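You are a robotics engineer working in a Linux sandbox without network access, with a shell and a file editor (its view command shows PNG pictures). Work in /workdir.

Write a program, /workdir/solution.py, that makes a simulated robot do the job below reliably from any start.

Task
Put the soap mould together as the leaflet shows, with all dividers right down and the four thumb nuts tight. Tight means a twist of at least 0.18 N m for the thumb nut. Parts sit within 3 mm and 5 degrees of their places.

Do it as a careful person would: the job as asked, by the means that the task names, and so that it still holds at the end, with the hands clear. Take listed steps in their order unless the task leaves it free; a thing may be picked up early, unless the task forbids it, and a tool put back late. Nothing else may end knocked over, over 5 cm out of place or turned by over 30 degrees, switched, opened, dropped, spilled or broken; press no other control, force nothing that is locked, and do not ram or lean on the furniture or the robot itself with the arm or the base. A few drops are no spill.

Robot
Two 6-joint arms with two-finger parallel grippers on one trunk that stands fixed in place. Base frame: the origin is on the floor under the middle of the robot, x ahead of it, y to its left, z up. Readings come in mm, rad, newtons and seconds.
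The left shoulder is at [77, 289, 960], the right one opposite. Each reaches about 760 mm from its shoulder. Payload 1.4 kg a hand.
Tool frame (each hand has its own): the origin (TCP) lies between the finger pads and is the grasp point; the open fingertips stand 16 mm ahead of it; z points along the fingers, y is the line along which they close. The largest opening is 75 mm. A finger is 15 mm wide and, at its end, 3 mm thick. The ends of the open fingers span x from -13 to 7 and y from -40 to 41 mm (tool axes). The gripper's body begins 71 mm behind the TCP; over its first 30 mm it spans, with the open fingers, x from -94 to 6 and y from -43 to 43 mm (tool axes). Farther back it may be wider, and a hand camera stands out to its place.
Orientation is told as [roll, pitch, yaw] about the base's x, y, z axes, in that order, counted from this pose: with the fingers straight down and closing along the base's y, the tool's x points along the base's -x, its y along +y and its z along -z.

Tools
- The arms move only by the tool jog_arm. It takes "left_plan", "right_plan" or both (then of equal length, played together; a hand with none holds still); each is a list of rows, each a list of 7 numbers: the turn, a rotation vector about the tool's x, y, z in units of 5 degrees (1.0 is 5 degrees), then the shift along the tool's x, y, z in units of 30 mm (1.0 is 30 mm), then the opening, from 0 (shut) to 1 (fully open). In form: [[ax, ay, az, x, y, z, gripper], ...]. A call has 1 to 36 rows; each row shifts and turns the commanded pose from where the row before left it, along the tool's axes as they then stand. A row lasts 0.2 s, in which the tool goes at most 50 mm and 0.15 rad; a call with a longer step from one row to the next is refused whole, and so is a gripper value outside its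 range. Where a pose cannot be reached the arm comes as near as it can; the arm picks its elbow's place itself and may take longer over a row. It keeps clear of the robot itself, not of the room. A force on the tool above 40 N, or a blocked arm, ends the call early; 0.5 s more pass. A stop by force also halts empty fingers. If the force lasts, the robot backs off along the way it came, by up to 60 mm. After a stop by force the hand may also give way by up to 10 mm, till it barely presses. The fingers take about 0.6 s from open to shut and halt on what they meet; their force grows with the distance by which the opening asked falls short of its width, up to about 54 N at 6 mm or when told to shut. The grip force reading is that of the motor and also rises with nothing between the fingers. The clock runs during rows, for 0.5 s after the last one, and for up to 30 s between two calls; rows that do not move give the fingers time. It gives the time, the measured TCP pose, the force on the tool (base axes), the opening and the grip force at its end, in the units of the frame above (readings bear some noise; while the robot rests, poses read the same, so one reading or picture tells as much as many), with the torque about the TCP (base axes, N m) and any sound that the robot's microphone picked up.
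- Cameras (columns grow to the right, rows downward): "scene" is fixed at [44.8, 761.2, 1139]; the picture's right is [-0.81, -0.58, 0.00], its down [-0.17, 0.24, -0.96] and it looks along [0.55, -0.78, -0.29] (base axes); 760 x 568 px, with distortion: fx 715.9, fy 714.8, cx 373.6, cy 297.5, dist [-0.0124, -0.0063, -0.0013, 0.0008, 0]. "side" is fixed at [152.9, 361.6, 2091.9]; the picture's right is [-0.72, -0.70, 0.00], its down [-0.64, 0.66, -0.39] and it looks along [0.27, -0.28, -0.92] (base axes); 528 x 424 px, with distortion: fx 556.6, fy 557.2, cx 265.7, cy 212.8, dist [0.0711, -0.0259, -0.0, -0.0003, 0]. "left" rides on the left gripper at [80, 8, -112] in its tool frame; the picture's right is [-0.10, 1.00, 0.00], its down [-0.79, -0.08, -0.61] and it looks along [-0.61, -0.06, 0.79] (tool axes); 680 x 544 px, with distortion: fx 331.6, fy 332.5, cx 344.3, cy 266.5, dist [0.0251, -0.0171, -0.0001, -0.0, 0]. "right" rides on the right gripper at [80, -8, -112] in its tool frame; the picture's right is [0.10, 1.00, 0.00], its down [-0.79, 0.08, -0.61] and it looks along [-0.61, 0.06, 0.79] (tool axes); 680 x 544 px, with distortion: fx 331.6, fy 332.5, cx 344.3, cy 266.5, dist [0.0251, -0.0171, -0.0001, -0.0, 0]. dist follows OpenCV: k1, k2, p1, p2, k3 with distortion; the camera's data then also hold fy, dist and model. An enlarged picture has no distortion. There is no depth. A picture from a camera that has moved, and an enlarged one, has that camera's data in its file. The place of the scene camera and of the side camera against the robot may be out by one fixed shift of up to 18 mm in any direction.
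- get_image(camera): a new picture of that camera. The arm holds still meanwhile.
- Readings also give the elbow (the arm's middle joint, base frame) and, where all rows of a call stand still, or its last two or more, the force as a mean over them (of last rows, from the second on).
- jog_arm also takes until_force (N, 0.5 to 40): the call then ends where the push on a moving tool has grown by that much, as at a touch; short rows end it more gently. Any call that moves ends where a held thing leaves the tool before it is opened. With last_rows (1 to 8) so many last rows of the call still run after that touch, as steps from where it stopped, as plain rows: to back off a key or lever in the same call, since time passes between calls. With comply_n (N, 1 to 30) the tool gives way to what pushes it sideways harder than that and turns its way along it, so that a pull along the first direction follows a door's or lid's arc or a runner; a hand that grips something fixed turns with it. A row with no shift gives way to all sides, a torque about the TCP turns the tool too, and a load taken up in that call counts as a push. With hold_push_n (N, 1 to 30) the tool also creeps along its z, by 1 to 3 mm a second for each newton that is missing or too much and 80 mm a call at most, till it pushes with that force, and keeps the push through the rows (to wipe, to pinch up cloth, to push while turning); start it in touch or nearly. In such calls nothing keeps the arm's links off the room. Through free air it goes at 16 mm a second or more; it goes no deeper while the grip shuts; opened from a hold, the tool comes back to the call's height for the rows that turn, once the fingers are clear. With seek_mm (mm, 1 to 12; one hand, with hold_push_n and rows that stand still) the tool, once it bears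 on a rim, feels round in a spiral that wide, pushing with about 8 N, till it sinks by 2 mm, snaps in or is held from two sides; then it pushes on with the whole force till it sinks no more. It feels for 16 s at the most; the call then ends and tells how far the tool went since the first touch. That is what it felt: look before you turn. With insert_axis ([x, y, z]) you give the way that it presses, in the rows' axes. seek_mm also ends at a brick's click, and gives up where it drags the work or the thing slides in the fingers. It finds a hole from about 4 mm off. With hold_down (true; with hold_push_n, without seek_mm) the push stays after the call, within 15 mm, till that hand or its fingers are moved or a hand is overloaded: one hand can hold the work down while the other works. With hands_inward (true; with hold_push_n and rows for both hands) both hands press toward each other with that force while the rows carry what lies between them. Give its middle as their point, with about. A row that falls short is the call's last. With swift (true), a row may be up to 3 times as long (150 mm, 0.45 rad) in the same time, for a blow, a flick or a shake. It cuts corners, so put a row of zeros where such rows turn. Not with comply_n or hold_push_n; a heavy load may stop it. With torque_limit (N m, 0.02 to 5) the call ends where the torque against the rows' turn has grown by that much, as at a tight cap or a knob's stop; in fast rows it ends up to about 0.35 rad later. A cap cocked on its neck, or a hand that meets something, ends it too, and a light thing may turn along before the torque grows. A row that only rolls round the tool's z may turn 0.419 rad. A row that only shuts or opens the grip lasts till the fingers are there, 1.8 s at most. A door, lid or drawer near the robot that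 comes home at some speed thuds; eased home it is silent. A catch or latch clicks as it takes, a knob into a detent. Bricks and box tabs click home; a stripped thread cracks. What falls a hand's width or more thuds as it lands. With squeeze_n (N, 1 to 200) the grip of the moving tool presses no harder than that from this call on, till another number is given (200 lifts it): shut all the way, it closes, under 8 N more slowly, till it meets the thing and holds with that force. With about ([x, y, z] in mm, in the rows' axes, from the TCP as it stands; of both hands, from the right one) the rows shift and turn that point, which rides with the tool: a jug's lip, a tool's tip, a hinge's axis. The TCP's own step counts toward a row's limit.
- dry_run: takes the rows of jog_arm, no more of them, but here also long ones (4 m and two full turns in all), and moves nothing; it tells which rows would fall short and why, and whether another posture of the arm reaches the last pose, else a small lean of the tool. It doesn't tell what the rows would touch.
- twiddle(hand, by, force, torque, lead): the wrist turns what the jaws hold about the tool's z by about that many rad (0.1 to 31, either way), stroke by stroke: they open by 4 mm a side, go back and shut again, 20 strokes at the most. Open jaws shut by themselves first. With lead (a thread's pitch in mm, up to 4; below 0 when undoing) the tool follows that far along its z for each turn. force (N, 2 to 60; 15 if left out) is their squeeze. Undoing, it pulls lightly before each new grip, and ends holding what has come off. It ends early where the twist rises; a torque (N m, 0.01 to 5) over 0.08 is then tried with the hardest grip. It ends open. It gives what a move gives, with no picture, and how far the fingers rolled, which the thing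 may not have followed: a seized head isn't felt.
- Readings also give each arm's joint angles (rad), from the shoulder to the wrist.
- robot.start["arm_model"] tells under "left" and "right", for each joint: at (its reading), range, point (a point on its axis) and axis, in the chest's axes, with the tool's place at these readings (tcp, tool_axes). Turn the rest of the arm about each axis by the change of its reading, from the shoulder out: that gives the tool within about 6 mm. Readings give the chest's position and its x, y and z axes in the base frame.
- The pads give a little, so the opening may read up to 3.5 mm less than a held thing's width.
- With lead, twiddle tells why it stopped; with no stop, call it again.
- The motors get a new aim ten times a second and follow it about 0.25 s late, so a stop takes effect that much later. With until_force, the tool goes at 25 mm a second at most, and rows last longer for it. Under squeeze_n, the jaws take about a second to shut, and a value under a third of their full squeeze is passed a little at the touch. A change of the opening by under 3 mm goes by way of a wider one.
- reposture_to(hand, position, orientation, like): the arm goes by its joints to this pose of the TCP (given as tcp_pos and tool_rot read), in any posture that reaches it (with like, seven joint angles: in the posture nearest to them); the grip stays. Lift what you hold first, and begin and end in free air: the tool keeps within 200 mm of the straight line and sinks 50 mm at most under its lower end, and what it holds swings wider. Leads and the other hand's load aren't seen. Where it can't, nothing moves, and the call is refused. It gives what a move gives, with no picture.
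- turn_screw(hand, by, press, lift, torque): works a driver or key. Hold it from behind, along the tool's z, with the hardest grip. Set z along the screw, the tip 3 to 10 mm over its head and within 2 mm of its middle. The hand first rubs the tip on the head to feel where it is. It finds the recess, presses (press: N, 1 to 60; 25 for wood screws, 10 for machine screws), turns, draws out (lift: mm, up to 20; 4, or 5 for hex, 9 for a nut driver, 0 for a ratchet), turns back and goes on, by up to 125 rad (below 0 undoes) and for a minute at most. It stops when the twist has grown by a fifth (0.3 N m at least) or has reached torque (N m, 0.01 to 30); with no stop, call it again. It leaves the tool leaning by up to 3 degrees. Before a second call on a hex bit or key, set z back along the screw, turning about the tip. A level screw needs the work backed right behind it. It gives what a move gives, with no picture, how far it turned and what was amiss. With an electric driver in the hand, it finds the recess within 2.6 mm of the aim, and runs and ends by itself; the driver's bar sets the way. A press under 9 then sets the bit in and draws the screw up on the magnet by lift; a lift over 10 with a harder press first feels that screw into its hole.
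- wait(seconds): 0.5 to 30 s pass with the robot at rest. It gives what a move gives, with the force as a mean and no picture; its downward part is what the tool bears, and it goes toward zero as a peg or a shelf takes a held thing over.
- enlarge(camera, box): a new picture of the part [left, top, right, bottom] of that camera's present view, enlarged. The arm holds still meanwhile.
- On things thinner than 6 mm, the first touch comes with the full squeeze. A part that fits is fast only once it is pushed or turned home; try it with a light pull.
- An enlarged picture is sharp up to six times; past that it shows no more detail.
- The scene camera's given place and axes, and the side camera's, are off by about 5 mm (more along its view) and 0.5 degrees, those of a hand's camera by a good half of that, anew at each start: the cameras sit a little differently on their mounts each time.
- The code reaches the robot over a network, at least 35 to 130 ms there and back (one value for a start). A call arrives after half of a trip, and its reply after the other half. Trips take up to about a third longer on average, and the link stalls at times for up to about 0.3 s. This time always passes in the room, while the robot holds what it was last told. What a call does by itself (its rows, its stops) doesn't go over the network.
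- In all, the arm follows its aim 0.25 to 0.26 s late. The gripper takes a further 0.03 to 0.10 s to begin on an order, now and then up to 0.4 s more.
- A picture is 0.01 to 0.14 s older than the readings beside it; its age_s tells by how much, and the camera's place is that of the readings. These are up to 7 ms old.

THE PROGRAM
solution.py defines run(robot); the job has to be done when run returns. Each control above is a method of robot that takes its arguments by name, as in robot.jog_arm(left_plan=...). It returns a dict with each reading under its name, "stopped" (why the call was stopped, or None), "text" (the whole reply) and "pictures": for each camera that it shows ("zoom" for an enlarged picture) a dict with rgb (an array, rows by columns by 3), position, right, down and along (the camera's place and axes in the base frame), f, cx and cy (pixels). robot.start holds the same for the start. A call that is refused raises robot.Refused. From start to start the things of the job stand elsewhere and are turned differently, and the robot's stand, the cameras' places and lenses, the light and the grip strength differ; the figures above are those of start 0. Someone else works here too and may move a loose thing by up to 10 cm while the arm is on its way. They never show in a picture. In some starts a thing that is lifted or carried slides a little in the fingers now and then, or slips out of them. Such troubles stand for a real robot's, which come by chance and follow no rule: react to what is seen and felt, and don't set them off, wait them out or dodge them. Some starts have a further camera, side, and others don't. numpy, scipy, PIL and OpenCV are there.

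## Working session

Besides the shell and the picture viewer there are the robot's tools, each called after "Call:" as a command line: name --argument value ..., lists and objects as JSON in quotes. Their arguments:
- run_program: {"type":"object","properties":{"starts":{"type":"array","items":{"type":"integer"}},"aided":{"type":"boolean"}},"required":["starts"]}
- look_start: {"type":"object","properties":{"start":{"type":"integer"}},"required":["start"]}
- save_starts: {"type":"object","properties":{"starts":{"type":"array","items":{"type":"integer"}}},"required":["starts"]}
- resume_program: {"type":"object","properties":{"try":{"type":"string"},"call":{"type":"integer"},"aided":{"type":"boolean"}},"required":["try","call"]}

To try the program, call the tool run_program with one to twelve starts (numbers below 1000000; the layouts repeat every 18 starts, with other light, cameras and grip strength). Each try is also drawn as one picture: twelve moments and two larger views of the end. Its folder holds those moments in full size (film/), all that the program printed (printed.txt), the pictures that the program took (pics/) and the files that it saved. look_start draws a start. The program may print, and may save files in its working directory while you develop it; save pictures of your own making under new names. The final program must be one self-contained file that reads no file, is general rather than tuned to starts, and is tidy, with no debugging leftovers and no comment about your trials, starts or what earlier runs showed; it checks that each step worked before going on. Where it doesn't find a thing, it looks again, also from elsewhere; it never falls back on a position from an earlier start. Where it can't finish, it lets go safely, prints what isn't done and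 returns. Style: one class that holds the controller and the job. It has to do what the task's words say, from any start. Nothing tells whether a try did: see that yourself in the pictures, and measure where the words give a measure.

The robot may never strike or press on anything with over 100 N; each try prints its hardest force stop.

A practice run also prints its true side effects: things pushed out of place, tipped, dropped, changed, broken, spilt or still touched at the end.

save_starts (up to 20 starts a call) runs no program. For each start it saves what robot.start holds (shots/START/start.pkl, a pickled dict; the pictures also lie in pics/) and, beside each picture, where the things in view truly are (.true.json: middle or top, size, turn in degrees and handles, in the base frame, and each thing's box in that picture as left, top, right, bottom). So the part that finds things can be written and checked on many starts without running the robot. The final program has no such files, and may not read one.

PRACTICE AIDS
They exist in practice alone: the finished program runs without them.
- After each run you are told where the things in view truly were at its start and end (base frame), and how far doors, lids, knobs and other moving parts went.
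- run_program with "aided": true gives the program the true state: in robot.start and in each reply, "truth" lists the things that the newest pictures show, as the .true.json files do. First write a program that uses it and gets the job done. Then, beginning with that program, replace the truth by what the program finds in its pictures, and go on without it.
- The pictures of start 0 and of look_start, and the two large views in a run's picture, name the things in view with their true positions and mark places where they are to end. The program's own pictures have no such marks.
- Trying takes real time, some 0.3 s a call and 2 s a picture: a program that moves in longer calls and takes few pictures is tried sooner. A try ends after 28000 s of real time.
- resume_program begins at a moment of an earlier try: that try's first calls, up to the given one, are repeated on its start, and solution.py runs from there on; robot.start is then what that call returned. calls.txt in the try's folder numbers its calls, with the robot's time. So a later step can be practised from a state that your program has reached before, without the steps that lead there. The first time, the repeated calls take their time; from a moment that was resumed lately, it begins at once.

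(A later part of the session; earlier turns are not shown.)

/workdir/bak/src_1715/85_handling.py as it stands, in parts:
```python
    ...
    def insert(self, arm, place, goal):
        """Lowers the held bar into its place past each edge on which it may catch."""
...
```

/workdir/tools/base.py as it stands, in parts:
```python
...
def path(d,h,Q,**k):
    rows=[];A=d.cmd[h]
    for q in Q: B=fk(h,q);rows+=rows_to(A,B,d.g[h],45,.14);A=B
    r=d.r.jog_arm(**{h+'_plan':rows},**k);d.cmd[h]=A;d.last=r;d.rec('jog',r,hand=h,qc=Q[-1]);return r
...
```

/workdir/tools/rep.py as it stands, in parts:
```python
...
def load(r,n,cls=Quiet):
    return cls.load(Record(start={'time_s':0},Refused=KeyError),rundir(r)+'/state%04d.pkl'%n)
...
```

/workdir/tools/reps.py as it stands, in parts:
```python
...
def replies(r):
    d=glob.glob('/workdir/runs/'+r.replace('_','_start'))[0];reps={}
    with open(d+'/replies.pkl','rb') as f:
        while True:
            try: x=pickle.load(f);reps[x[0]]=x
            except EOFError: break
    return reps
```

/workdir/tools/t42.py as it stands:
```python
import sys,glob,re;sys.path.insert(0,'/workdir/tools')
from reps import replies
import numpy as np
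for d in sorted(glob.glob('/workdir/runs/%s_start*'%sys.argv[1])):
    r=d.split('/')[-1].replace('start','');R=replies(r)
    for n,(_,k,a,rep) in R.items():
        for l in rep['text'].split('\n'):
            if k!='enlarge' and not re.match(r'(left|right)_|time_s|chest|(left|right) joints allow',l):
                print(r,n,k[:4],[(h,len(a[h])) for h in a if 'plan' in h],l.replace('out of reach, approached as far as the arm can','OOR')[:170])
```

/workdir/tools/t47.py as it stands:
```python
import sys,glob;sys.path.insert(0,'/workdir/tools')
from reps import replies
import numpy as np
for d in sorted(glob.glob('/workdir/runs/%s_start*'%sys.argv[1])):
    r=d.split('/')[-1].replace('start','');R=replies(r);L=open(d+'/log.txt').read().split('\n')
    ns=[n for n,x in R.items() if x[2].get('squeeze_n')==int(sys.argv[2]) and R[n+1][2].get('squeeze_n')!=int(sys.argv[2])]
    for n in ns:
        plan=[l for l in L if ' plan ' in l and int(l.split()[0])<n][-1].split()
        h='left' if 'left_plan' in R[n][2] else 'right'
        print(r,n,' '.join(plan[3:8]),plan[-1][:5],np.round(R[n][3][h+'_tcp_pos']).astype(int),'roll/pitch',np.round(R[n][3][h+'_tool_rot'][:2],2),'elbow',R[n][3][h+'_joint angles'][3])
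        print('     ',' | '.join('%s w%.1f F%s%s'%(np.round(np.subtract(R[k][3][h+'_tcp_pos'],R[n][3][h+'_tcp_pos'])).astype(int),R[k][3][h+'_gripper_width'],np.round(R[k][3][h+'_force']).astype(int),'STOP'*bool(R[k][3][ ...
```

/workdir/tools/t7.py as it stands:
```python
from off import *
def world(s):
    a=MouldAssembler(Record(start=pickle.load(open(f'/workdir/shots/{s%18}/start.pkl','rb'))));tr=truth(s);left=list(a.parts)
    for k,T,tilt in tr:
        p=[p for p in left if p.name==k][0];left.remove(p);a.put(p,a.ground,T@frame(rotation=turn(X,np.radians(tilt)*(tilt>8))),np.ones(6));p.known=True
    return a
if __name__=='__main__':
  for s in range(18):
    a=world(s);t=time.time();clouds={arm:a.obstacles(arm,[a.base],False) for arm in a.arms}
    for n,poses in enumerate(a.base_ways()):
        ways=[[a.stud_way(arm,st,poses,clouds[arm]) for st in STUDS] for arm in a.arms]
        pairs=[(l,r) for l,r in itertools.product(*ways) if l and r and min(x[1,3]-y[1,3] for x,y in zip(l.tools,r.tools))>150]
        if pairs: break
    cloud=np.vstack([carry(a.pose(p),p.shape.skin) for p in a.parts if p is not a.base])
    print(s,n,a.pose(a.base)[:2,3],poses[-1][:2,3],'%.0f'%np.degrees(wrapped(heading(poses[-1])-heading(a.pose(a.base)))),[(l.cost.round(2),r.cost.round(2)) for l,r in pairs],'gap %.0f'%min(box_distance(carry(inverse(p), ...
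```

```bash
cd /workdir; cat src/30_vision.py src/40_finding.py
```

```text
    # ------------------------------------------------------------------------ seeing

    def photograph(self, arm, points=None):
        """A picture by the hand's camera, enlarged to the given points."""
        camera = arm.camera
        middle, half = camera.frame / 2, camera.frame / 2
        if points is not None:
            spots = pixels(camera, carry(inverse(self.pose(camera)), points))
            low, high = np.clip([spots.min(0) - 22, spots.max(0) + 22], 0, camera.frame)
            half = half * np.clip(((high - low) / camera.frame).max(), 0.25, 1)
            middle = np.clip((low + high) / 2, half, camera.frame - half)
        box = [int(round(edge)) for edge in (*(middle - half), *(middle + half))]
        picture = self.robot.enlarge(camera=arm.name, box=box)['pictures']['zoom']
        return self.new_view(arm, picture)

    def new_view(self, arm, picture):
        rgb = np.ascontiguousarray(picture['rgb'], np.uint8)
        view = Record(node=arm.camera, arm=arm, focal=picture['f'], tint=arm.tint, rgb=rgb,
                      centre=np.array([picture['cx'], picture['cy']]), chances=None, specks=None,
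                      smooth=cv2.GaussianBlur(rgb.astype(np.float32), (0, 0), 0.8))
        view.blocked = np.zeros(rgb.shape[:2], np.uint8)
        for each in self.arms:
            pieces = [carry(each.T, piece) for piece in self.hand_pieces(each.width, each is not arm)]
            if each is not arm:
                ball = corners((-38, -38, -38), (38, 38, 38))
                pieces += [np.vstack([ball + a, ball + b])
                           for a, b in zip(each.links[1:4], each.links[2:5])]
            self.paint(view.blocked, view, pieces)
        rim = 2 * int(view.focal / 90) + 1
        view.blocked = cv2.dilate(view.blocked, np.ones((rim, rim), np.uint8))
        return view

    @staticmethod
    def hand_pieces(width, whole=True):
        fingers = [(piece + width / 2 * Y) * [1, way, 1] for piece in FINGER for way in (1, -1)]
        return fingers + [PALM] + [MOTOR, CAMERA] * whole

    def paint(self, mask, view, pieces):
        """Marks where convex pieces lie in a view."""
        to_camera = inverse(self.pose(view.node))
        for piece in pieces:
            points = carry(to_camera, piece)
            if points[:, 2].min() > 10:
                cv2.fillConvexPoly(mask, cv2.convexHull(pixels(view, points).astype(np.int32)), 1)

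    def in_sight(self, view, points, solids):
        """The indices of the points that the view shows, and all points' pixels."""
        camera = self.pose(view.node)
        local = carry(inverse(camera), points)
        spots = pixels(view, local)
        limit = np.array(view.blocked.shape[::-1]) - 5
        shown = np.flatnonzero((local[:, 2] > 20) & np.all((spots > 4) & (spots < limit), 1))
        shown = shown[view.blocked[spots[shown, 1].astype(int), spots[shown, 0].astype(int)] == 0]
        if len(shown):
            shown = shown[~hidden(points[shown], camera[:3, 3], solids)]
        return shown, spots

    def solids(self, *more):
        parts = [part for part in self.parts if part.known or part in more]
        return [(self.pose(part), part.shape.boxes) for part in parts]

    def edges_in(self, view, part, solids):
        """The part's edge samples that the view should show."""
        shape, pose, camera = part.shape, self.pose(part), self.pose(view.node)
        points, outward, outline, crease = contour(shape, carry(inverse(pose), camera[:3, 3]))
        index = np.flatnonzero(outline | crease)
        index = index[self.in_sight(view, carry(pose, points[index]), solids)[0]]
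        if len(index) < 4:
            return None
        to_camera = inverse(camera) @ pose
        spots, ahead, outside, further = (pixels(view, carry(to_camera, points[index] + 0.1 * offset))
                                          for offset in (0, shape.along[index], outward[index], X))
        tangents = unit(ahead - spots)
        normals = tangents[:, ::-1] * [1, -1]
        crosswise = abs(((ahead - spots)[:, ::-1] * [1, -1] * unit(further - spots)).sum(1)) / 0.1  # px a mm
        normals *= np.where(((outside - spots) * normals).sum(1) < 0, -1, 1)[:, None]
        bold = (outline | shape.mark)[index]
        underside = np.minimum(shape.first @ pose[2, :3], shape.second @ pose[2, :3])[index] < -0.7
        return Record(view=view, part=part, index=index, points=points[index], spots=spots, tangents=tangents,
                      normals=normals, colours=shape.colours[index], bold=bold,
                      trust=np.where(bold & ~underside, 1, 0.3),
                      detail=shape.detail[index] * np.clip(2.5 * crosswise - 0.5, 0, 1))

    def misfit(self, edges, lines):
        """How far (px) the samples lie from the given lines, and its slope against a twist."""
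        camera = self.pose(edges.view.node)
        world = carry(self.pose(edges.part), edges.points)
        local = carry(inverse(camera), world)
        slope = np.c_[edges.normals, -(edges.normals * local[:, :2]).sum(1) / local[:, 2]]
        slope = slope * (edges.view.focal / local[:, 2:]) @ camera[:3, :3].T
        miss = lines - (pixels(edges.view, local) * edges.normals).sum(1)
        return miss, np.c_[slope, np.cross(world - PIVOT, slope)]

    def doubt(self, edges):
        """How far (px) the filter expects the samples to be off."""
        rows = self.misfit(edges, 0)[1] @ (self.twist(edges.part) - self.twist(edges.view.node))
        return np.sqrt(np.percentile((rows @ self.cov * rows).sum(1), 75))

    @staticmethod
    def trace(edges, width):
        """Looks across each sample for the picture's likeliest edge within about width px."""
        span = int(2.3 * width) + 4
        across = np.arange(-span, span + 1)[None, :, None] * edges.normals[:, None]
        profile = sum(sample(edges.view.smooth, (edges.spots + way * edges.tangents)[:, None] + across)
                      for way in (-1.5, 0, 1.5)) / 3
        slope = (profile[:, 2:] - profile[:, :-2]) / 2
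        steepness = np.sqrt(slope.mean(2) ** 2 + 6 * slope.var(2))
        strength = steepness[:, 1:-1] * 130 / (profile[:, 2:-2].mean(2) + 40)
        alike = likeness(colour_features(profile) - edges.view.tint, edges.colours[:, None], 2)
        inside, outside = alike[:, :-4], alike[:, 4:]
        before, here, after = steepness[:, :-2], steepness[:, 1:-1], steepness[:, 2:]
        offsets = np.arange(-span + 2, span - 1)
        merit = np.sqrt(np.minimum(strength, 25)) * np.exp(-0.5 * (offsets / width) ** 2)
        merit *= (0.1 + inside * (1 - 0.7 * outside * edges.bold[:, None]))
        merit *= (here >= before) & (here > after) & (strength > 1.3)
        best = np.arange(len(merit)), merit.argmax(1)
        curve = np.minimum(before[best] - 2 * here[best] + after[best], -1e-6)
        edges.offsets = offsets[best[1]] + np.clip(0.5 * (before[best] - after[best]) / curve, -1, 1)
        edges.lines = (edges.spots * edges.normals).sum(1) + edges.offsets
        edges.strength = np.minimum(1, strength[best] / 7) * (merit[best] > 0)
        edges.alike = inside[best]
        edges.weights = edges.strength * edges.trust * np.minimum(1, 0.25 + 2 * edges.alike)
        edges.width = width

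    def evidence(self, edges):
        """The normal equations of the samples for a twist, each edge being off a little as a whole."""
        miss, slope = self.misfit(edges, edges.lines)
        scale, rows = 0.55 * edges.width, np.c_[slope, miss]
        weights = edges.weights / (1 + (miss / scale) ** 2) ** 2 / (TUNE.sample * scale) ** 2
        segments = edges.part.shape.segments[edges.index]
        blur = np.hypot(TUNE.px, TUNE.mm * np.linalg.norm(slope[:, :3], axis=1))
        shared = blur[:, None] * np.c_[segments[:, None] == np.unique(segments), TUNE.dilate * edges.bold]
        mixed = shared.T * weights @ rows
        return rows.T * weights @ rows - mixed.T @ np.linalg.solve(
            shared.T * weights @ shared + np.eye(len(mixed)), mixed)

    def fit(self, views, parts, narrowing=0.6):
        """Refines the whole estimate by the parts' edges in the views; returns those edges."""
        start, total = self.snapshot(), np.zeros(len(self.cov))
        pairs = [(view, part, None) for view in views for part in parts]
        while True:
            solids, found = self.solids(*parts), []
            for view, part, width in pairs:
                edges = self.edges_in(view, part, solids)
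                if edges is not None:
                    width = width or np.clip(2 * self.doubt(edges) + TUNE.extra * view.focal / 300, 2.5, 24)
                    self.trace(edges, width)
                    edges.chain = self.twist(part) - self.twist(view.node)
                    found.append(edges)
            for _ in range(2):
                information, pull = np.zeros_like(self.cov), np.zeros(len(total))
                for edges in found:
                    evidence = self.evidence(edges)
                    information += edges.chain.T @ evidence[:6, :6] @ edges.chain
                    pull += edges.chain.T @ evidence[:6, 6]
                spread = np.linalg.solve(np.eye(len(total)) + self.cov @ information, self.cov)
                total = spread @ (pull + information @ total)
                self.restore(start, total)
            if all(edges.width <= TUNE.final for edges in found):
                break
            pairs = [(edges.view, edges.part, max(TUNE.final, narrowing * edges.width)) for edges in found]
        self.cov = (spread + spread.T) / 2
        return found

    def marks(self, edges):
        """How well the picture confirms each sample, from 0 to 1."""
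        miss = self.misfit(edges, edges.lines)[0] / (0.8 + edges.view.focal / 700)
        return (np.exp(-0.5 * miss ** 2) * np.minimum(1, 2.5 * edges.strength)
                * np.minimum(1, 0.3 + 4 * edges.alike))

    def agreement(self, found, part):
        """The share of the part's edges that the pictures confirm, and their number of samples."""
        found = [edges for edges in found if edges.part is part]
        count = sum(edges.trust.sum() for edges in found)
        return float(sum(edges.trust @ self.marks(edges) for edges in found) / max(count, 1)), int(count)

    def weigh_flip(self, view, part):
        """Turns a part over if the pictures so far speak for its other side."""
        pose = part.T
        for part.T, sign in ((pose @ part.shape.flip, -1), (pose, 1)):
            edges = self.edges_in(view, part, self.solids())
            if edges is not None:
                self.trace(edges, 1.5)
                part.evidence += sign * (edges.trust * edges.detail) @ (self.marks(edges) - 0.45)
        if part.evidence < 0:
            self.attach(part, part.parent, part.shape.flip)
            part.evidence = -part.evidence
            self.note('flipped', part, part.evidence)

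    def note_tint(self, view):
        """Takes the board's colour in the view as the reference for all other colours."""
        if self.board.known:
            grid = carry(self.pose(self.board), np.mgrid[-420:421:12, -130:131:12, 0:1].reshape(3, -1).T)
        else:
            grid = np.mgrid[-80:61:8, -300:301:8, 0:1].reshape(3, -1).T - PLATE * Z
            grid = grid + self.pose(self.base)[:3, 3]
        shown, spots = self.in_sight(view, grid, self.solids())
        if len(shown) > 40:
            features = colour_features(sample(view.smooth, spots[None, shown]))[0]
            features = features[np.all(abs(features - view.tint) < (0.7, 0.15, 0.15), 1)]
            if len(features) > 0.4 * len(shown):
                view.tint = view.arm.tint = np.median(features, 0)
                view.chances = None

    def keep(self, view):
        """Gives a view its own place in the filter, so that it can be searched later."""
        view.node = self.new_node('view', view.node, frame(), np.zeros(6))
        self.attach(view.node, self.ground)
        return view

    def drop_views(self):
        kept = [node for node in self.nodes if node.name != 'view']
        self.nodes, self.cov = kept, self.cov[:kept[-1].at.stop, :kept[-1].at.stop]

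    # ------------------------------------------------------------------------ finding

    def floor(self, points, below=None):
        """The height of the table, the board or the base under each point."""
        points = np.atleast_2d(points)
        heights = np.full(len(points), TABLE)
        for part in (self.board, self.base):
            if part is below:
                break
            if part.known:
                pose = self.pose(part)
                local = (points[:, :2] - pose[:2, 3]) @ pose[:2, :2]
                heights[np.all(abs(local) < part.shape.size[:2] / 2, 1)] = pose[2, 3]
        return heights

    @staticmethod
    def chance(view, colour):
        """Each pixel's chance of showing a class of colour."""
        if view.chances is None:
            features = colour_features(view.smooth) - view.tint.astype(np.float32)
            alike = np.stack([likeness(features, k) ** 1.5 for k in range(CLASSES.index('steel'))])
            view.chances = (255 * alike / (alike.sum(0) + 0.01)).astype(np.uint8)
        return view.chances[CLASSES.index(colour)] / np.float32(255)

    def plan_of(self, views, images, height):
        """The mean of the views' images on a level plane, seen from above, without known parts."""
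        total, seen = np.zeros((2, *PLAN_CELLS), np.float32)
        for view, image in zip(views, images):
            blocked = view.blocked.copy()
            self.paint(blocked, view, [carry(self.pose(part), part.shape.corners)
                                       for part in self.kit
                                       if part.known and (self.base.known or part.parent is not self.base)])
            to_camera = inverse(self.pose(view.node))
            plane = np.c_[CELL * to_camera[:3, 1], CELL * to_camera[:3, 0],
                          carry(to_camera, [*PLAN_CORNER, height])]
            lens = np.array([[view.focal, 0, view.centre[0]], [0, view.focal, view.centre[1]], Z])
            free = (blocked == 0).astype(np.float32)
            warped = cv2.warpPerspective(np.dstack([image * free, free]), lens @ plane, PLAN_CELLS[::-1],
                                         flags=cv2.INTER_LINEAR | cv2.WARP_INVERSE_MAP)
            x, y = np.ogrid[:PLAN_CELLS[0], :PLAN_CELLS[1]]
            depth = plane[2, 0] * y + plane[2, 1] * x + plane[2, 2]
            weight = (depth > 30) * np.minimum(1, (300 / np.maximum(depth, 1)) ** 2)
            total += warped[..., 0] * weight
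            seen += warped[..., 1] * weight
        return total / (seen + 0.05)

    def guess_base(self, view):
        """Where a view most likely shows a pale sheet in a frame of pine."""
        features = colour_features(view.smooth) - view.tint.astype(np.float32)
        warmth = np.clip((features[..., 1] - features[..., 2] - 0.25) / 0.2, 0, 1)
        pine, pale = (self.plan_of([view], [tone * np.clip((features[..., 0] - least) / 0.4, 0, 1)],
                                   BOARD + PLATE) for tone, least in ((warmth, -0.6), (1 - warmth, 0)))

        def rate(angle):
            sheet, plate, around = (footprint(*size, angle, 76)
                                    for size in ((218, 107), (280, 200), (320, 240)))
            border = correlate(pine - pale, plate - sheet) - correlate(pine, around - plate)
            return np.minimum(border, 1.5 * correlate(pale - pine, sheet))

        _, x, y, angle = peaks(rate, np.radians(np.arange(0, 180, 5)), 1, (1, 1))[0]
        angle = heading(self.pose(self.base)) + wrapped(angle - heading(self.pose(self.base)), np.pi)
        return frame((x, y, BOARD + PLATE), turn(Z, angle))

    def find_base(self, view):
        """Anchors a view on the base, however far the wrist is off; tells whether that worked."""
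        base, arm, before, tint, trials = self.base, view.arm, self.snapshot(), view.tint, []
        mould = [base] + [part for part in self.kit if part.parent is base]
        for tilt in itertools.product((0,) if arm.anchored else (0, -0.06, 0.06), repeat=2):
            guess = np.zeros(len(self.cov))
            guess[arm.at][3:5] = tilt
            self.restore(before, guess)
            view.tint, known = tint, base.known
            pose = self.guess_base(view)
            if not known:
                self.put(base, self.ground, pose, [2, 2, 0.3, 0.001, 0.001, 0.02])
            self.impose(base, view.node, inverse(self.pose(view.node)) @ pose, [7, 7, 30, 0.2, 0.2, 0.05])
            base.known = True
            self.note_tint(view)
            share, count = self.agreement(self.fit([view], mould, 0.8), base)
            trials.append((share * min(1, count / (150 if len(mould) == 1 else 60)), self.snapshot(), view.tint))
            base.known = known
            if trials[-1][0] > 0.85:
                break
        share, after, found_tint = max(trials, key=lambda trial: trial[0])
        found = share > 0.72
        self.restore(after if found else before)
        view.tint = arm.tint = found_tint if found else tint
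        base.known |= found
        return found

    def find_board(self, views):
        """Finds the board by its rim; that also tells the arms' errors far from the base."""
        grey, pale = (self.plan_of(views, [self.chance(view, name) for view in views],
                                   BOARD) for name in ('board', 'table'))

        def rate(angle):
            inner, board, around = (footprint(860 + rim, 280 + rim, angle, 196) for rim in (-50, 0, 50))
            return correlate(grey - pale, board - inner) + correlate(pale - grey, around - board)

        _, x, y, angle = peaks(rate, np.radians(np.arange(-98, -81, 1.0)), 1, (1, 1))[0]
        before = self.snapshot()
        self.put(self.board, self.ground, frame((x, y, BOARD), turn(Z, angle)),
                 [6, 4, 0.3, 0.001, 0.001, 0.01])
        found = self.fit(views, [self.board, self.base])
        self.board.known = self.agreement(found, self.board)[0] > 0.5
        if not self.board.known:
            self.restore(before)

    def unexplained(self, view, colour):
        """Each pixel's chance of showing something of this colour other than the base."""
        if colour == 'black':  # shade is as dark as a nut, so go by the contrast with what is around
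            if view.specks is None:
                features = colour_features(view.smooth) - view.tint.astype(np.float32)
                size = int(view.focal / 6)
                depth = cv2.morphologyEx(features[..., 0].copy(), cv2.MORPH_BLACKHAT, np.ones((size, size)))
                warmth = features[..., 1] - features[..., 2]
                view.specks = np.clip((depth - 0.3) / 0.3, 0, 1) * np.clip((0.55 - warmth) / 0.15, 0, 1)
            return view.specks
        covered = np.zeros_like(view.blocked)
        if colour in ('pine', 'white'):
            self.paint(covered, view, [carry(self.pose(self.base), self.base.shape.corners)])
        return self.chance(view, colour) * (1 - np.float32(0.6) * covered)

    def guesses(self, kind, views):
        """Likely places of parts of a kind, best first, each with the poses that it may stand for."""
        shape, found = SHAPES[kind], []
        images = [self.unexplained(view, shape.colour) for view in views]
        cells = PLAN_CORNER + CELL * np.moveaxis(np.indices(PLAN_CELLS), 0, -1)
        board = self.pose(self.board)
        right, back = np.moveaxis((cells - board[:2, 3]) @ board[:2, :2], -1, 0)
        on_table = (right < WALL - 15) & (-160 < back) & (back < np.where(abs(right) < 225, 160, 290))
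        for lying in (0, 1) if kind != 'nut' else (0,):
            length, width, height = shape.size[[0, 1 + lying, 2 - lying]]
            low, high = (self.plan_of(views, images, BOARD - 3 + share * height)
                         for share in (0.4, 0.85))
            solid = np.sqrt(low * high)

            def rate(angle):
                body, near, around = (footprint(length + rim, width + more * rim, angle, int(length / 2 / CELL) + 22)
                                      for rim, more in ((-2, 0.5), (6, 3), (24, 1.5)))
                return on_table * (correlate(solid, body) - correlate(solid, np.maximum(around - near, 0)))

            angles = np.radians(np.arange(0, 180, 2.5 if kind != 'nut' else 180))
            for score, x, y, angle in peaks(rate, angles, 4, (length, width + 24)):
                found.append((score - 0.1 * lying, resting(kind, x, y, self.floor([x, y])[0], angle, lying)))
        return sorted(found, key=lambda guess: -guess[0])

    def merit(self, found, part):
        """How well the pictures bear a part out, by its edges and by its colour within and around."""
        inside, outside = [], []
        for edges in found:
            if edges.part is part:
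                image = self.unexplained(edges.view, part.shape.colour)
                own = edges.bold & (edges.colours == CLASSES.index(part.shape.colour))
                mask = np.zeros_like(edges.view.blocked)
                self.paint(mask, edges.view, [carry(self.pose(part), part.shape.corners)])
                spots = edges.spots[own] + 4 * edges.normals[own]
                if own.any():
                    beyond = sample(mask, spots[None])[0] == 0
                    outside += list(sample(image, spots[None])[0][beyond])
                    inside += list(sample(image, (edges.spots - 2.5 * edges.normals)[None, own])[0])
        share, count = self.agreement(found, part)
        return (share + np.mean(inside) - np.mean(outside or [0])) / 2 if count > 15 and inside else 0

    def restart(self, part, pose):
        """Lets a part's estimate begin anew from a rough pose."""
        spread = [3, 3, 3, 0.15, 0.15, 0.001] if part.name == 'nut' else [5, 3, 3, 0.12, 0.03, 0.025]
        self.put(part, self.ground, pose, spread)

    def trial(self, part, views, pose):
        """Fits the part from this pose without keeping anything; gives the merit and the pose."""
        before, parent = self.snapshot(), part.parent
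        self.restart(part, pose)
        solids = self.solids(part)
        shown = [(self.edges_in(view, part, solids), view) for view in views]
        shown = [(len(edges.spots) * np.ptp(edges.spots, axis=0).max(), view)
                 for edges, view in shown if edges is not None]
        found = self.fit([view for _, view in sorted(shown, key=lambda pair: -pair[0])[:3]], [part])
        merit, fitted, part.parent = self.merit(found, part), part.T, parent
        self.restore(before)
        return Record(merit=merit, pose=self.pose(self.ground) @ fitted)

    def find_part(self, part, views, thorough):
        """Searches the views for a part whose place isn't known."""
        trials = []
        for score, poses in self.guesses(part.name, views)[:4]:
            if score > 0.12 and all(trial.merit < 0.72 for trial in trials):
                trials += [self.trial(part, views, pose) for pose in poses[:2]]
                if thorough and all(trial.merit < 0.75 for trial in trials):
                    trials += [self.trial(part, views, pose) for pose in poses[2:]]
                self.note('trials', part, score, poses[0][:2, 3], np.array([trial.merit for trial in trials[-len(poses):]]))
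        best = max(trials, key=lambda trial: trial.merit, default=None)
        if best and best.merit > 0.48:
            self.restart(part, best.pose)
            part.known, part.evidence = True, 0
            part.doubted = part.name == 'nut' and best.merit < 0.75 and not thorough
            self.note('found', part, round(best.merit, 2))
            for view in views:
                self.fit([view], [part])
                self.weigh_flip(view, part)
```

```bash
cd /workdir; cat tools/ed.py tools/reps.py tools/rep.py tools/t9.py; ls runs 2>/dev/null | tail -15; python3 tools/t42.py 022 | cut -c1-330 | head -40
```

```text
def sub(f,a,b,c=1):
    import glob
    f=glob.glob('/workdir/src/'+f+'*')[0];s=open(f).read();assert s.count(a)>=1,(f,a[:60]);open(f,'w').write(s.replace(a,b) if c==0 else s.replace(a,b,c))
def between(f,a,b,new):
    import glob
    f=glob.glob('/workdir/src/'+f+'*')[0];s=open(f).read();i=s.index(a);j=s.index(b,i) if b else len(s);open(f,'w').write(s[:i]+new+s[j:])
import glob,pickle
def replies(r):
    d=glob.glob('/workdir/runs/'+r.replace('_','_start'))[0];reps={}
    with open(d+'/replies.pkl','rb') as f:
        while True:
            try: x=pickle.load(f);reps[x[0]]=x
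            except EOFError: break
    return reps
# offline access to a dev run: states and pictures by call number
import sys,os;sys.path.insert(0,'/workdir/tools')
from off import *
import core
_src=open('/workdir/dev/common.py').read().replace("open('log.txt','w')","sys.stdout")
exec(_src)
def rundir(r): return r if '/' in r else glob.glob('/workdir/runs/'+r.replace('_','_start'))[0]
_maps={}
def picture(r,n):
    d=rundir(r)
    if d not in _maps:
        calls=[int(l.split()[0]) for l in open(d+'/calls.txt') if 'enlarge' in l]
        fs=sorted(glob.glob(d+'/pics/*zoom.png'),key=lambda f:int(os.path.basename(f).split('_')[0]))
        _maps[d]=dict(zip(calls[-len(fs):],fs))
    return pic(_maps[d][n])
class Quiet(Dev):
    def note(self,*a): pass
    def save(self,*a): pass
def load(r,n,cls=Quiet):
    return cls.load(Record(start={'time_s':0},Refused=KeyError),rundir(r)+'/state%04d.pkl'%n)
def states(r): return sorted(int(f[-8:-4]) for f in glob.glob(rundir(r)+'/state*.pkl'))
def reading_camera(p):
    return frame(p['position'],Rotation.from_matrix(np.array([p['right'],p['down'],p['along']]).T).as_matrix())
def whose(a,p):
    return min(a.arms,key=lambda arm:np.linalg.norm(a.pose(arm.camera)[:3,3]-p['position']))
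from reps import replies
_R={}
def at(r,n,cls=Quiet):
    """the last saved state before call n, with the readings brought up to n"""
    if r not in _R: _R[r]=replies(r)
    s=[x for x in states(r) if x<n][-1];a=load(r,s,cls)
    for k in range(s+1,n+1):
        if 'left_tcp_pos' in _R[r][k][3]: a.read(_R[r][k][3])
    return a
def view_at(a,r,n):
    p=picture(r,n);return a.new_view(a.left if _R[r][n][2]['camera']=='left' else a.right,p)
def confirms(r):
    """call numbers of the pictures from the hover before a pick"""
    out=[];armed=None
    for l in open(rundir(r)+'/log.txt'):
        w=l.split()
        if len(w)>3 and w[2]=='plan': armed=w[3] if w[3] in('end','side','nut') else w[3]+' '+w[4]
        if len(w)>3 and w[2]=='look' and armed: out.append((int(w[0]),armed));armed=None
        if 'SETBACK' in l: armed=None
    return out
from t7 import *
MouldAssembler.note=lambda *a:None
def desc(take):
    T=take.hold;pad=T@[0,0,8,1]
    if take.part.name=='nut': return '%s lean%.0f c%.1f'%(take.arm.name[0],np.degrees(np.arccos(-T[2,2])),take.cost)
    return '%s x%.0f z%.0f lean%.0f ex%.0f op%.0f c%.1f'%(take.arm.name[0],pad[0],abs(pad[2]),np.degrees(np.arcsin(T[0,2])),take.excess,take.opening,take.cost)
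def ready(s):
    a=world(s);a.put(a.base,a.ground,a.base_ways()[0][-1],np.ones(6));return a
def play(a,only=None):
    while a.next_place():
        kind,place=a.next_place();t=time.time();out=[]
        parts=[p for p in a.kit if p.name==kind and not p.done];p=parts[0]
        for leg in range(4 if only in(None,kind) else 0):
            take=a.plan(parts,place)
            if take is None: out.append('NONE');p=parts[0];break
            out.append(desc(take));p=take.part
            if take.direct: break
            st=a.stopover(take,a.spots(p),a.endings(p,place))
            if st is None:
                c,pose,t2=a.meeting(take,a.endings(p,place));t2.cost=c;out.append('HAND %s %s'%(pose[:3,3].round(),desc(t2)))
                if t2.direct: break
                take=t2;st=a.stopover(take,a.spots(p),a.endings(p,place))
            a.put(p,a.ground,st[1],np.ones(6));out.append('@%s'%st[1][:3,3].round())
        if kind=='nut' and out:
            e=a.endings(p,place);arm=min(a.arms,key=lambda x:e[x].min());h=HOLDS['nut'].tools[e[arm].argmin()];an,sp=a.stroke_angles(arm,a.pose(a.base)@place,h[None])
            q=np.array([joints_for(arm.side,a.pose(a.base)@place@frame(rotation=turn(Z,x))@h) for x in an[sp]]) if sp.any() else np.zeros((1,6))
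            out.append('screw %s lean%.0f span%.1f elbow%.2f'%(arm.name[0],np.degrees(np.arccos(-h[2,2])),sp.sum()/10,q[:,2].min()))
        a.put(p,a.base,a.pose(a.base)@place,np.ones(6));p.done=True;p.place=place
        if out: print('  ',kind[:5],(a.pose(a.base)@place)[:2,3].round(),' | '.join(out),flush=True)
if __name__=='__main__':
  only=None
  for s in sys.argv[1:]:
    if not s.isdigit(): only=s;continue
    a=ready(int(s));print('== layout',s,a.pose(a.base)[:2,3]);play(a,only)
021_start32
021_start33
021_start35
022_start36
022_start39
022_start40
022_start43
022_start44
022_start45
022_start46
022_start47
022_start48
022_start49
022_start50
022_start51
022_36 104 jog_ [('left_plan', 14)] stopped in row 14 (left hand): the held thing left the tool; the commanded pose is now the measured one
022_36 178 jog_ [('left_plan', 14)] stopped in row 12 (left hand): the held thing left the tool; the commanded pose is now the measured one
022_36 181 jog_ [('left_plan', 10)] stopped in row 6 (left hand): the held thing left the tool; the commanded pose is now the measured one
022_36 210 jog_ [('left_plan', 14)] stopped in row 13 (left hand): the held thing left the tool; the commanded pose is now the measured one
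022_36 239 jog_ [('left_plan', 10)] stopped in row 5 (left hand): the held thing left the tool; the commanded pose is now the measured one
022_39 211 jog_ [('right_plan', 7)] right hand OOR: row 3 (row 3: the arm would meet the other arm; short by 9.0 mm and 0.0 rad)
022_39 213 jog_ [('right_plan', 24)] heard: thud, thud, thud
022_40 412 jog_ [('right_plan', 30)] stopped in row 21 (right hand): the held thing left the tool; the commanded pose is now the measured one
022_40 484 jog_ [('right_plan', 29)] stopped in row 28 (right hand): the held thing left the tool; the commanded pose is now the measured one
022_43 62 jog_ [('right_plan', 11)] right hand OOR: row 3 (row 3: the arm would meet the other arm; short by 6.0 mm and 0.0 rad)
022_43 110 jog_ [('right_plan', 9)] right hand OOR: row 8 (row 8: the arm would meet the other arm; short by 6.0 mm and 0.0 rad)
022_43 111 jog_ [('left_plan', 13)] left hand OOR: row 1 (row 1: the arm would meet the other arm; short by 6.0 mm and 0.035 rad)
022_43 355 jog_ [('left_plan', 19)] stopped in row 17 (left hand): the held thing left the tool; the commanded pose is now the measured one
022_43 366 jog_ [('left_plan', 20)] stopped in row 16 (left hand): the held thing left the tool; the commanded pose is now the measured one
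022_43 449 jog_ [('right_plan', 31)] stopped in row 20 (right hand): the held thing left the tool; the commanded pose is now the measured one
022_43 457 jog_ [('right_plan', 31)] stopped in row 25 (right hand): the held thing left the tool; the commanded pose is now the measured one
022_43 469 jog_ [('right_plan', 31)] stopped in row 24 (right hand): the held thing left the tool; the commanded pose is now the measured one
022_43 470 repo [] stopped (right hand): the held thing left the tool; the commanded pose is now the measured one
022_44 348 jog_ [('left_plan', 29)] stopped in row 17 (left hand): the held thing left the tool; the commanded pose is now the measured one
022_44 508 jog_ [('right_plan', 29)] stopped in row 13 (right hand): the held thing left the tool; the commanded pose is now the measured one
022_44 518 jog_ [('left_plan', 30)] stopped in row 29 (left hand): the held thing left the tool; the commanded pose is now the measured one
022_45 67 jog_ [('left_plan', 18)] left hand OOR: row 14 (row 14: the arm would meet the other arm; short by 7.0 mm and 0.087 rad)
022_45 68 jog_ [('left_plan', 6)] left hand OOR: row 3 (row 3: the arm would meet the other arm; short by 5.0 mm and 0.07 rad)
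022_48 285 jog_ [('left_plan', 30)] stopped in row 30 (left hand): the held thing left the tool; the commanded pose is now the measured one
022_48 375 jog_ [('right_plan', 28)] stopped in row 28 (right hand): the held thing left the tool; the commanded pose is now the measured one
022_48 442 jog_ [('right_plan', 30)] stopped in row 23 (right hand): the held thing left the tool; the commanded pose is now the measured one
022_48 452 jog_ [('right_plan', 30)] stopped in row 21 (right hand): the held thing left the tool; the commanded pose is now the measured one
022_48 460 jog_ [('right_plan', 30)] stopped in row 24 (right hand): the held thing left the tool; the commanded pose is now the measured one
022_48 470 jog_ [('right_plan', 30)] stopped in row 21 (right hand): the held thing left the tool; the commanded pose is now the measured one
022_48 478 jog_ [('right_plan', 30)] stopped in row 19 (right hand): the held thing left the tool; the commanded pose is now the measured one
022_48 488 jog_ [('right_plan', 30)] stopped in row 19 (right hand): the held thing left the tool; the commanded pose is now the measured one
022_49 231 jog_ [('right_plan', 12)] right hand OOR: row 4 (row 4: the arm would meet the other arm; short by 9.0 mm and 0.017 rad)
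022_49 292 jog_ [('right_plan', 7)] right hand OOR: row 4 (row 4: the arm would meet the other arm; short by 7.0 mm and 0.0 rad)
022_49 331 jog_ [('right_plan', 36)] right hand OOR: row 30 (row 30: the arm would meet the other arm; short by 16.0 mm and 0.035 rad)
022_49 334 jog_ [('right_plan', 7)] right hand OOR: row 1 (row 1: the arm would meet the other arm; short by 7.0 mm and 0.0 rad)
022_49 335 jog_ [('right_plan', 32)] right hand OOR: row 3 (row 3: the arm can't take that pose from this posture; short by 12.0 mm and 0.0 rad)
022_49 336 jog_ [('right_plan', 7)] right hand OOR: row 1 (row 1: the arm can't take that pose from this posture; short by 37.0 mm and 0.0 rad)
022_49 336 jog_ [('right_plan', 7)] heard: thud
022_49 431 jog_ [('right_plan', 24)] right hand OOR: row 1 (row 1: the arm can't take that pose from this posture; short by 0.0 mm and 0.052 rad)
022_49 432 jog_ [('right_plan', 23)] right hand OOR: row 3 (row 3: joint 4 at its end (1 is at the shoulder); short by 3.0 mm and 0.052 rad)
```

```bash
cd /workdir; cat > /tmp/x.py <<'EOF'
import sys;sys.path.insert(0,'/workdir/tools')
from reps import *
R=replies('022_39')
print(R[211][3]['text'][:900]);print({k:v for k,v in R[211][3].items() if k not in('text',)}.keys())
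R=replies('022_49')
print(R[431][3]['text'][:600])
R=replies('022_48')
for n in range(430,446): 
    x=R[n];r=x[3]
    print(n,x[1],{k:(len(v) if isinstance(v,list) else v) for k,v in x[2].items()},r.get('right_gripper_width'),r.get('right_grasp_force'),r.get('right_wrist_torque'),r.get('stopped'))
EOF
python3 /tmp/x.py; grep -n "stroke\|tighten\|nut " runs/022_start46/log.txt | sed -n 1,60p | cut -c1-150
```

```text
time_s: 489.4
left_tcp_pos: [450.3, 81.2, 963.8]
left_tool_rot: [0.005, -0.834, -1.346]
left_force: [-5.2, 0.7, 0.1]
left_wrist_torque: [0.11, 0.07, 0.1]
left_gripper_width: 0.0
left_grasp_force: 36.4
left_joint angles: [0.333, 0.321, 0.0, 1.644, 0.642, 0.895, -0.819]
left_elbow: [157.0, 265.9, 1211.0]
right_tcp_pos: [448.5, -7.2, 837.0]
right_tool_rot: [0.03, -0.293, -0.018]
right_force: [0.3, -0.8, -3.2]
right_wrist_torque: [0.01, -0.04, 0.07]
right_gripper_width: 19.0
right_grasp_force: 0.0
right_joint angles: [0.646, 0.831, 0.0, 1.211, 0.848, 1.726, 0.639]
right_elbow: [232.2, -171.1, 1138.0]
right hand out of reach, approached as far as the arm can: row 3 (row 3: the arm would meet the other arm; short by 9.0 mm and 0.0 rad)
right joints allow a turn about the tool's z of: [1.396, 0.0]
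chest position: [-0.0, -0.0, 959.9]
chest axes: [[1.0, 0.0, 0.0], [0.0, 1.0, 0.0], [0.0, 0.0, 1.0]
dict_keys(['stopped', 'time_s', 'left_tcp_pos', 'left_tool_rot', 'left_force', 'left_wrist_torque', 'left_gripper_width', 'left_grasp_force', 'left_joint angles', 'left_elbow', 'right_tcp_pos', 'right_tool_rot', 'right_force', 'right_wrist_torque', 'right_gripper_width', 'right_grasp_force', 'right_joint angles', 'right_elbow', 'right hand out of reach, approached as far as the arm can', "right joints allow a turn about the tool's z of", 'chest position', 'chest axes'])
time_s: 1100.6
left_tcp_pos: [302.8, 331.6, 1002.7]
left_tool_rot: [0.003, -0.174, -0.007]
left_force: [-5.3, 1.4, -3.6]
left_wrist_torque: [-0.07, -0.08, -0.1]
left_gripper_width: 0.0
left_grasp_force: 46.0
left_joint angles: [-0.119, -0.094, 0.0, 1.81, 1.253, 1.552, -0.126]
left_elbow: [55.0, 299.0, 1223.0]
right_tcp_pos: [336.3, 163.1, 830.0]
right_tool_rot: [0.044, -0.51, -0.248]
right_force: [3.1, 7.2, 1.4]
right_wrist_torque: [-0.05, 0.03, 0.04]
right_gripper_width: 36.6
right_grasp_force: 0.0
right_joint angles: [1.107, 1.115, 0.0, 0.723, 1.136, 2.058, 1.302]
right_elbow: [174.9, -70.1,
430 enlarge {'camera': 'right', 'box': 4} None None None None
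431 jog_arm {'right_plan': 14} 37.4 0.1 [0.06, -0.07, -0.06] None
432 jog_arm {'right_plan': 30, 'squeeze_n': 8} 24.6 5.8 [-0.05, -0.02, 0.08] None
433 jog_arm {'right_plan': 29} 36.5 0.0 [0.06, -0.1, -0.02] None
434 jog_arm {'right_plan': 30, 'squeeze_n': 8} 25.3 10.1 [-0.06, 0.01, 0.11] None
435 jog_arm {'right_plan': 29} 37.4 0.0 [0.1, -0.03, -0.05] None
436 jog_arm {'right_plan': 30, 'squeeze_n': 8} 24.6 6.0 [-0.02, -0.02, 0.1] None
437 jog_arm {'right_plan': 29} 36.5 0.1 [0.05, -0.01, -0.05] None
438 jog_arm {'right_plan': 30, 'squeeze_n': 8} 25.3 10.1 [-0.04, -0.01, 0.08] None
439 jog_arm {'right_plan': 29} 37.4 0.1 [0.06, 0.01, -0.06] None
440 jog_arm {'right_plan': 30, 'squeeze_n': 8} 25.1 8.8 [0.04, -0.01, 0.23] None
441 jog_arm {'right_plan': 29} 37.0 0.1 [0.06, -0.04, -0.06] None
442 jog_arm {'right_plan': 30, 'squeeze_n': 8} 14.7 0.2 [-0.11, 0.03, -0.09] stopped in row 23 (right hand): the held thing left the tool; the commanded pose is now the measured one
443 reposture_to {'hand': 'left', 'position': 3, 'orientation': 3} 0.0 0.2 [0.05, -0.03, -0.06] None
444 reposture_to {'hand': 'right', 'position': 3, 'orientation': 3} 0.0 0.0 [0.01, -0.07, 0.01] None
445 jog_arm {'right_plan': 9} 0.0 0.1 [0.05, -0.07, 0.06] None
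29:12 15.1 trials nut 0.8974582 [ 415. -190.] [0.87 0.71]
30:12 15.1 found nut 0.87
31:12 15.1 trials nut 0.87067175 [ 425. -245.] [0.95 0.81]
32:12 15.1 found nut 0.95
33:12 15.1 trials nut 0.80674213 [ 382.5 -265. ] [0.89 0.74]
34:12 15.1 found nut 0.89
35:12 15.1 trials nut 0.8024245 [ 385.  -117.5] [0.74 0.62]
36:12 15.1 found nut 0.74
46:   nut True [ 415.  -192.5  754.3] [1.1 0.8 0. ] 28.1 
47:   nut True [ 424.7 -245.4  754.3] [1.3 1.  0. ] 27.0 
48:   nut True [ 382.1 -266.2  754.5] [0.9 1.2 0. ] 27.7 
49:   nut True [ 387.4 -118.9  754.5] [1.2 2.5 0. ] 30.6 
339:212 476.7 plan nut left True 1.0 0.0 [-0.31  0.53  4.8 ] 0.12977347178659301
371:237 522.7 trials nut 0.88165677 [ 392.5 -127.5] [0.91 0.75]
372:237 522.7 found nut 0.91
382:   nut True [ 411.1 -195.8  754.5] [ 0.3  1.2 -0.2] 43.7 
383:   nut True [ 420.6 -248.7  754.4] [ 0.4  1.1 -0.2] 40.4 
384:   nut True [ 378.  -269.2  754.7] [ 0.2  0.7 -0.2] 41.7 
385:   nut True [ 390.6 -128.9  754.4] [1.5 1.5 0. ] 29.7 
387:237 522.7 plan nut left True 1.4 0.0 [-1.98  0.    5.93] 0.5235987755982988
420:262 588.6 stroke 24.6 0.1 [-0.09 -0.39 -4.52]
423:264 602.9 stroke 25.3 0.13 [-0.38 -0.05 -2.69]
426:266 617.5 stroke 24.6 0.11 [-0.4  -0.15 -2.95]
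429:268 631.8 stroke 25.3 0.11 [-0.17 -0.22 -3.5 ]
432:270 646.1 stroke 25.0 0.13 [-0.59 -0.   -2.67]
435:272 660.4 stroke 25.0 0.12 [-0.12 -0.22 -4.14]
438:274 665.5 nut 3.0980631305176587 (0.899408344351188, 32) [402.07  59.68] -1.5553789548765538
441:276 676.3 stroke 25.3 0.15 [-1.77  1.3  -3.72]
444:278 690.8 stroke 24.6 0.12 [-0.98  0.9  -4.65]
447:280 705.1 stroke 25.3 0.12 [-1.07  0.9  -5.12]
450:282 719.7 stroke 24.6 0.14 [-0.97  0.78 -4.82]
453:284 734.0 stroke 25.3 0.3 [ 1.01  0.12 -5.66]
456:286 748.3 stroke 24.6 0.18 [-3.54  2.93 -5.28]
459:288 753.4 nut 0.3978220702567796 (0.8685728049839347, 33) [402.13  59.64] -1.5563443081492372
462:290 764.2 stroke 25.3 0.15 [-1.66  1.69 -5.25]
465:292 778.6 stroke 25.6 0.14 [-4.12  3.62 -4.77]
468:294 783.6 nut 0.3370529611885118 (0.8550037249723085, 33) [402.27  59.66] -1.5583175565732632
470:295 785.7 tighten 0.13 0.0 37.4 1.406 [  3. -31.  -4.   7.  -6. -20.]
472:296 787.4 tighten 0.1 0.0 37.4 1.342 [ -5. -29. -19.  21.  -8. -17.]
474:297 789.0 tighten 0.1 0.0 37.4 1.282 [ -5. -29. -19.  21. -10. -18.]
476:298 790.8 tighten 0.43 0.1 24.0 1.254 [ -6. -29. -19.  21. -19. -44.]
478:299 792.5 tighten 0.55 0.25 24.0 1.207 [  2. -29. -34.  22. -23. -58.]
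480:300 794.1 tighten 0.59 0.41 24.0 1.151 [ -0. -28. -36.  25. -24. -62.]
483:304 799.2 plan nut right True 1.8 0.0 [-1.98  0.    5.93] 0.5235987755982988
528:337 876.5 nut 6.748996715098109 (0.8827632559443547, 32) [402.32  59.75] -1.5558813756123508
532:340 890.8 stroke 25.3 0.11 [-0.45  2.52 -4.37]
535:342 905.2 stroke 25.3 0.1 [-0.45  2.33 -4.27]
538:344 919.7 stroke 25.0 0.12 [ 0.22  2.53 -4.1 ]
541:346 934.0 stroke 25.3 0.14 [ 0.06  2.   -4.92]
544:348 948.5 stroke 24.6 0.09 [-0.07  2.05 -5.06]
547:350 962.7 stroke 25.6 0.13 [ 0.02  2.24 -6.19]
550:352 967.7 nut 3.236784887949952 (0.8477171273268623, 33) [402.67  58.84] -1.55989806340389
553:354 978.7 stroke 24.6 0.07 [-0.87  1.7  -5.42]
556:356 993.2 stroke 25.6 0.07 [-1.08  2.24 -5.  ]
559:358 1007.5 stroke 24.6 0.09 [-1.69  2.58 -5.62]
562:360 1021.8 stroke 25.3 0.13 [-1.57  2.81 -4.94]
565:362 1036.5 stroke 25.3 0.23 [-0.61  2.19 -4.59]
568:364 1050.8 stroke 24.6 0.17 [-4.42  5.39 -4.45]
571:366 1055.8 nut 0.34620687851221277 (0.8845499276513752, 29) [403.22  58.72] -1.5613965674513048
574:368 1066.7 stroke 25.6 0.14 [-5.31  5.05 -4.43]
```

```bash
cd /workdir; cat tools/t45.py tools/all2.sh; python3 tools/t47.py 022 5 | cut -c1-200 | head -30; python3 - <<'EOF'
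import pickle,glob
s=pickle.load(open(sorted(glob.glob('shots/*/start.pkl'))[0],'rb'))
print([j['range'] for j in s['arm_model']['left']['joints']] if 'joints' in s['arm_model']['left'] else s['arm_model']['left'].keys())
EOF
grep -h -B12 " gripped" runs/022*/log.txt | grep -E " plan | gripped" | awk '/ plan /{k=$4; ex=($4=="long"||$4=="short")?$9:$8} / gripped/{print k, ex, $4}' | sort | uniq -c | awk '{printf "%s:%s/%s x%s; ",$2,$3,$4,$1}'
```

```text
import sys;sys.path.insert(0,'/workdir/tools')
from rep import *
import rep
for r in sys.argv[1:]:
    out=[]
    for n,kind in confirms(r):
        if kind=='nut': continue
        a=at(r,n);v=view_at(a,r,n)
        cands=[p for p in a.kit if p.name==kind and p.known and not p.done]
        p=min(cands,key=lambda p:np.linalg.norm(a.pose(p)[:3,3]-v.arm.T[:3,3]))
        before=p.evidence;p.evidence=99
        a.loosen(p,[0.7,0.7,0.2,0.01,0.003,0.01]);a.interpret([v]);share=v.seen[p][0]
        p.evidence=1000;a.weigh_flip(v,p);e=p.evidence-1000
        out.append('%s@%d %.0f/%.1f(%.2f)'%(kind[:2],n,before,e,share))
    print(r,' '.join(out),flush=True)
export OMP_NUM_THREADS=1
python3 tools/t2.py $1 0 1 2 3 4 5 6 7 8 > v/o1.txt 2>&1 & python3 tools/t2.py $1 9 10 11 12 13 14 15 16 17 > v/o2.txt 2>&1; wait; cat v/o1.txt v/o2.txt
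022_36 103 side left True 4.7 3.2 -0.41 [591 321 786] roll/pitch [-0.21  0.44] elbow 0.799
      [0 0 0] w15.3 F[-4 -1  1] | [  0 -10  26] w0.0 F[1 0 0]STOP | [ 3 -8 90] w0.0 F[ 1  0 -4] | [-259 -192  258] w0.0 F[ 6 -3  3]
022_36 131 side left False 4.8 1.5 0.209 [590 314 778] roll/pitch [-0.08 -0.19] elbow 0.817
      [0 0 0] w13.3 F[1 0 0] | [ 0 -4  7] w12.9 F[-14   3  -4] | [ 0 36 17] w13.3 F[ 2 -3 -4] | [-1 51 19] w12.9 F[-1 -4 -5] | [-5 48 18] w11.6 F[3 0 0] | [-3 49 59] w11.2 F[ 0  0 -4]
022_36 177 side left True 2.8 5.2 0.209 [641 322 775] roll/pitch [-0.27 -0.19] elbow 0.756
      [0 0 0] w17.7 F[0 0 0] | [-2 -5 16] w13.6 F[-2  0  0]STOP | [-3 -5 52] w11.6 F[-9  0  1]STOP
022_36 209 side left True 2.6 5.2 0.209 [641 318 776] roll/pitch [-0.28 -0.19] elbow 0.794
      [0 0 0] w17.7 F[ 1 -1  0] | [-6 -6 22] w1.0 F[4 0 0]STOP | [ 5 -6 84] w0.0 F[1 0 2] | [-260 -127  184] w0.0 F[ 8 -3  2]
022_36 233 side left True 2.6 5.2 0.209 [641 324 778] roll/pitch [-0.27 -0.19] elbow 0.757
      [0 0 0] w17.3 F[-8  0  1] | [-2 -8 17] w12.9 F[-1  1 -5] | [-3 52 17] w12.9 F[-4 -2  0] | [-4 51 17] w11.6 F[2 0 0] | [-16  54  26] w11.6 F[ -6   1 -12] | [-159 -232  102] w10.9 F[14 -3  1]
022_49 120 side left True 1.7 1.5 0.209 [588 300 780] roll/pitch [-0.1  -0.22] elbow 0.883
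      [0 0 0] w13.2 F[-2  0  0] | [ 0 -4  6] w12.9 F[-13   4  -4] | [-3 44 19] w12.6 F[15 -2 -3] | [-3 50 24] w12.6 F[12 -4 -1] | [-5 48 23] w11.4 F[-2  0 -1] | [-5 48 63] w11.4 F[ 0  0 -5]
dict_keys(['at', 'range', 'point', 'axis', 'slides', 'tcp', 'tool_axes'])
end:0.0/21.3 x1; end:0.0/21.4 x1; end:0.0/21.6 x9; end:0.0/21.7 x3; end:0.0/21.8 x4; end:1.6/0.0 x1; end:1.6/21.4 x1; end:3.5/21.4 x1; end:3.5/21.6 x3; end:3.5/21.7 x1; end:3.5/21.8 x1; end:5.7/21.8 x1; long:0.0/4.2 x8; long:0.0/4.3 x2; long:0.0/7.8 x1; nut:0.0/0.0 x2; nut:0.0/23.7 x3; nut:0.0/24.0 x4; nut:0.0/24.2 x1; nut:0.0/24.3 x4; nut:0.0/24.4 x1; nut:0.0/24.5 x1; nut:0.0/24.6 x12; nut:0.0/24.7 x4; nut:0.0/24.8 x1; nut:0.0/24.9 x1; nut:0.0/25.0 x1; short:0.0/3.9 x1; short:0.0/4.1 x5; short:0.0/4.2 x14; side:0.0/11.0 x1; side:0.0/11.2 x5; side:0.0/11.3 x3; side:0.0/11.4 x6; side:0.0/11.5 x2; side:1.5/11.2 x1; side:1.5/13.2 x1; side:1.5/13.3 x1; side:19.6/11.3 x1; side:19.6/39.1 x1; side:3.2/15.3 x1; side:5.2/11.4 x1; side:5.2/11.5 x1; side:5.2/17.3 x1; side:5.2/17.7 x2; side:7.4/11.4 x1; 
```

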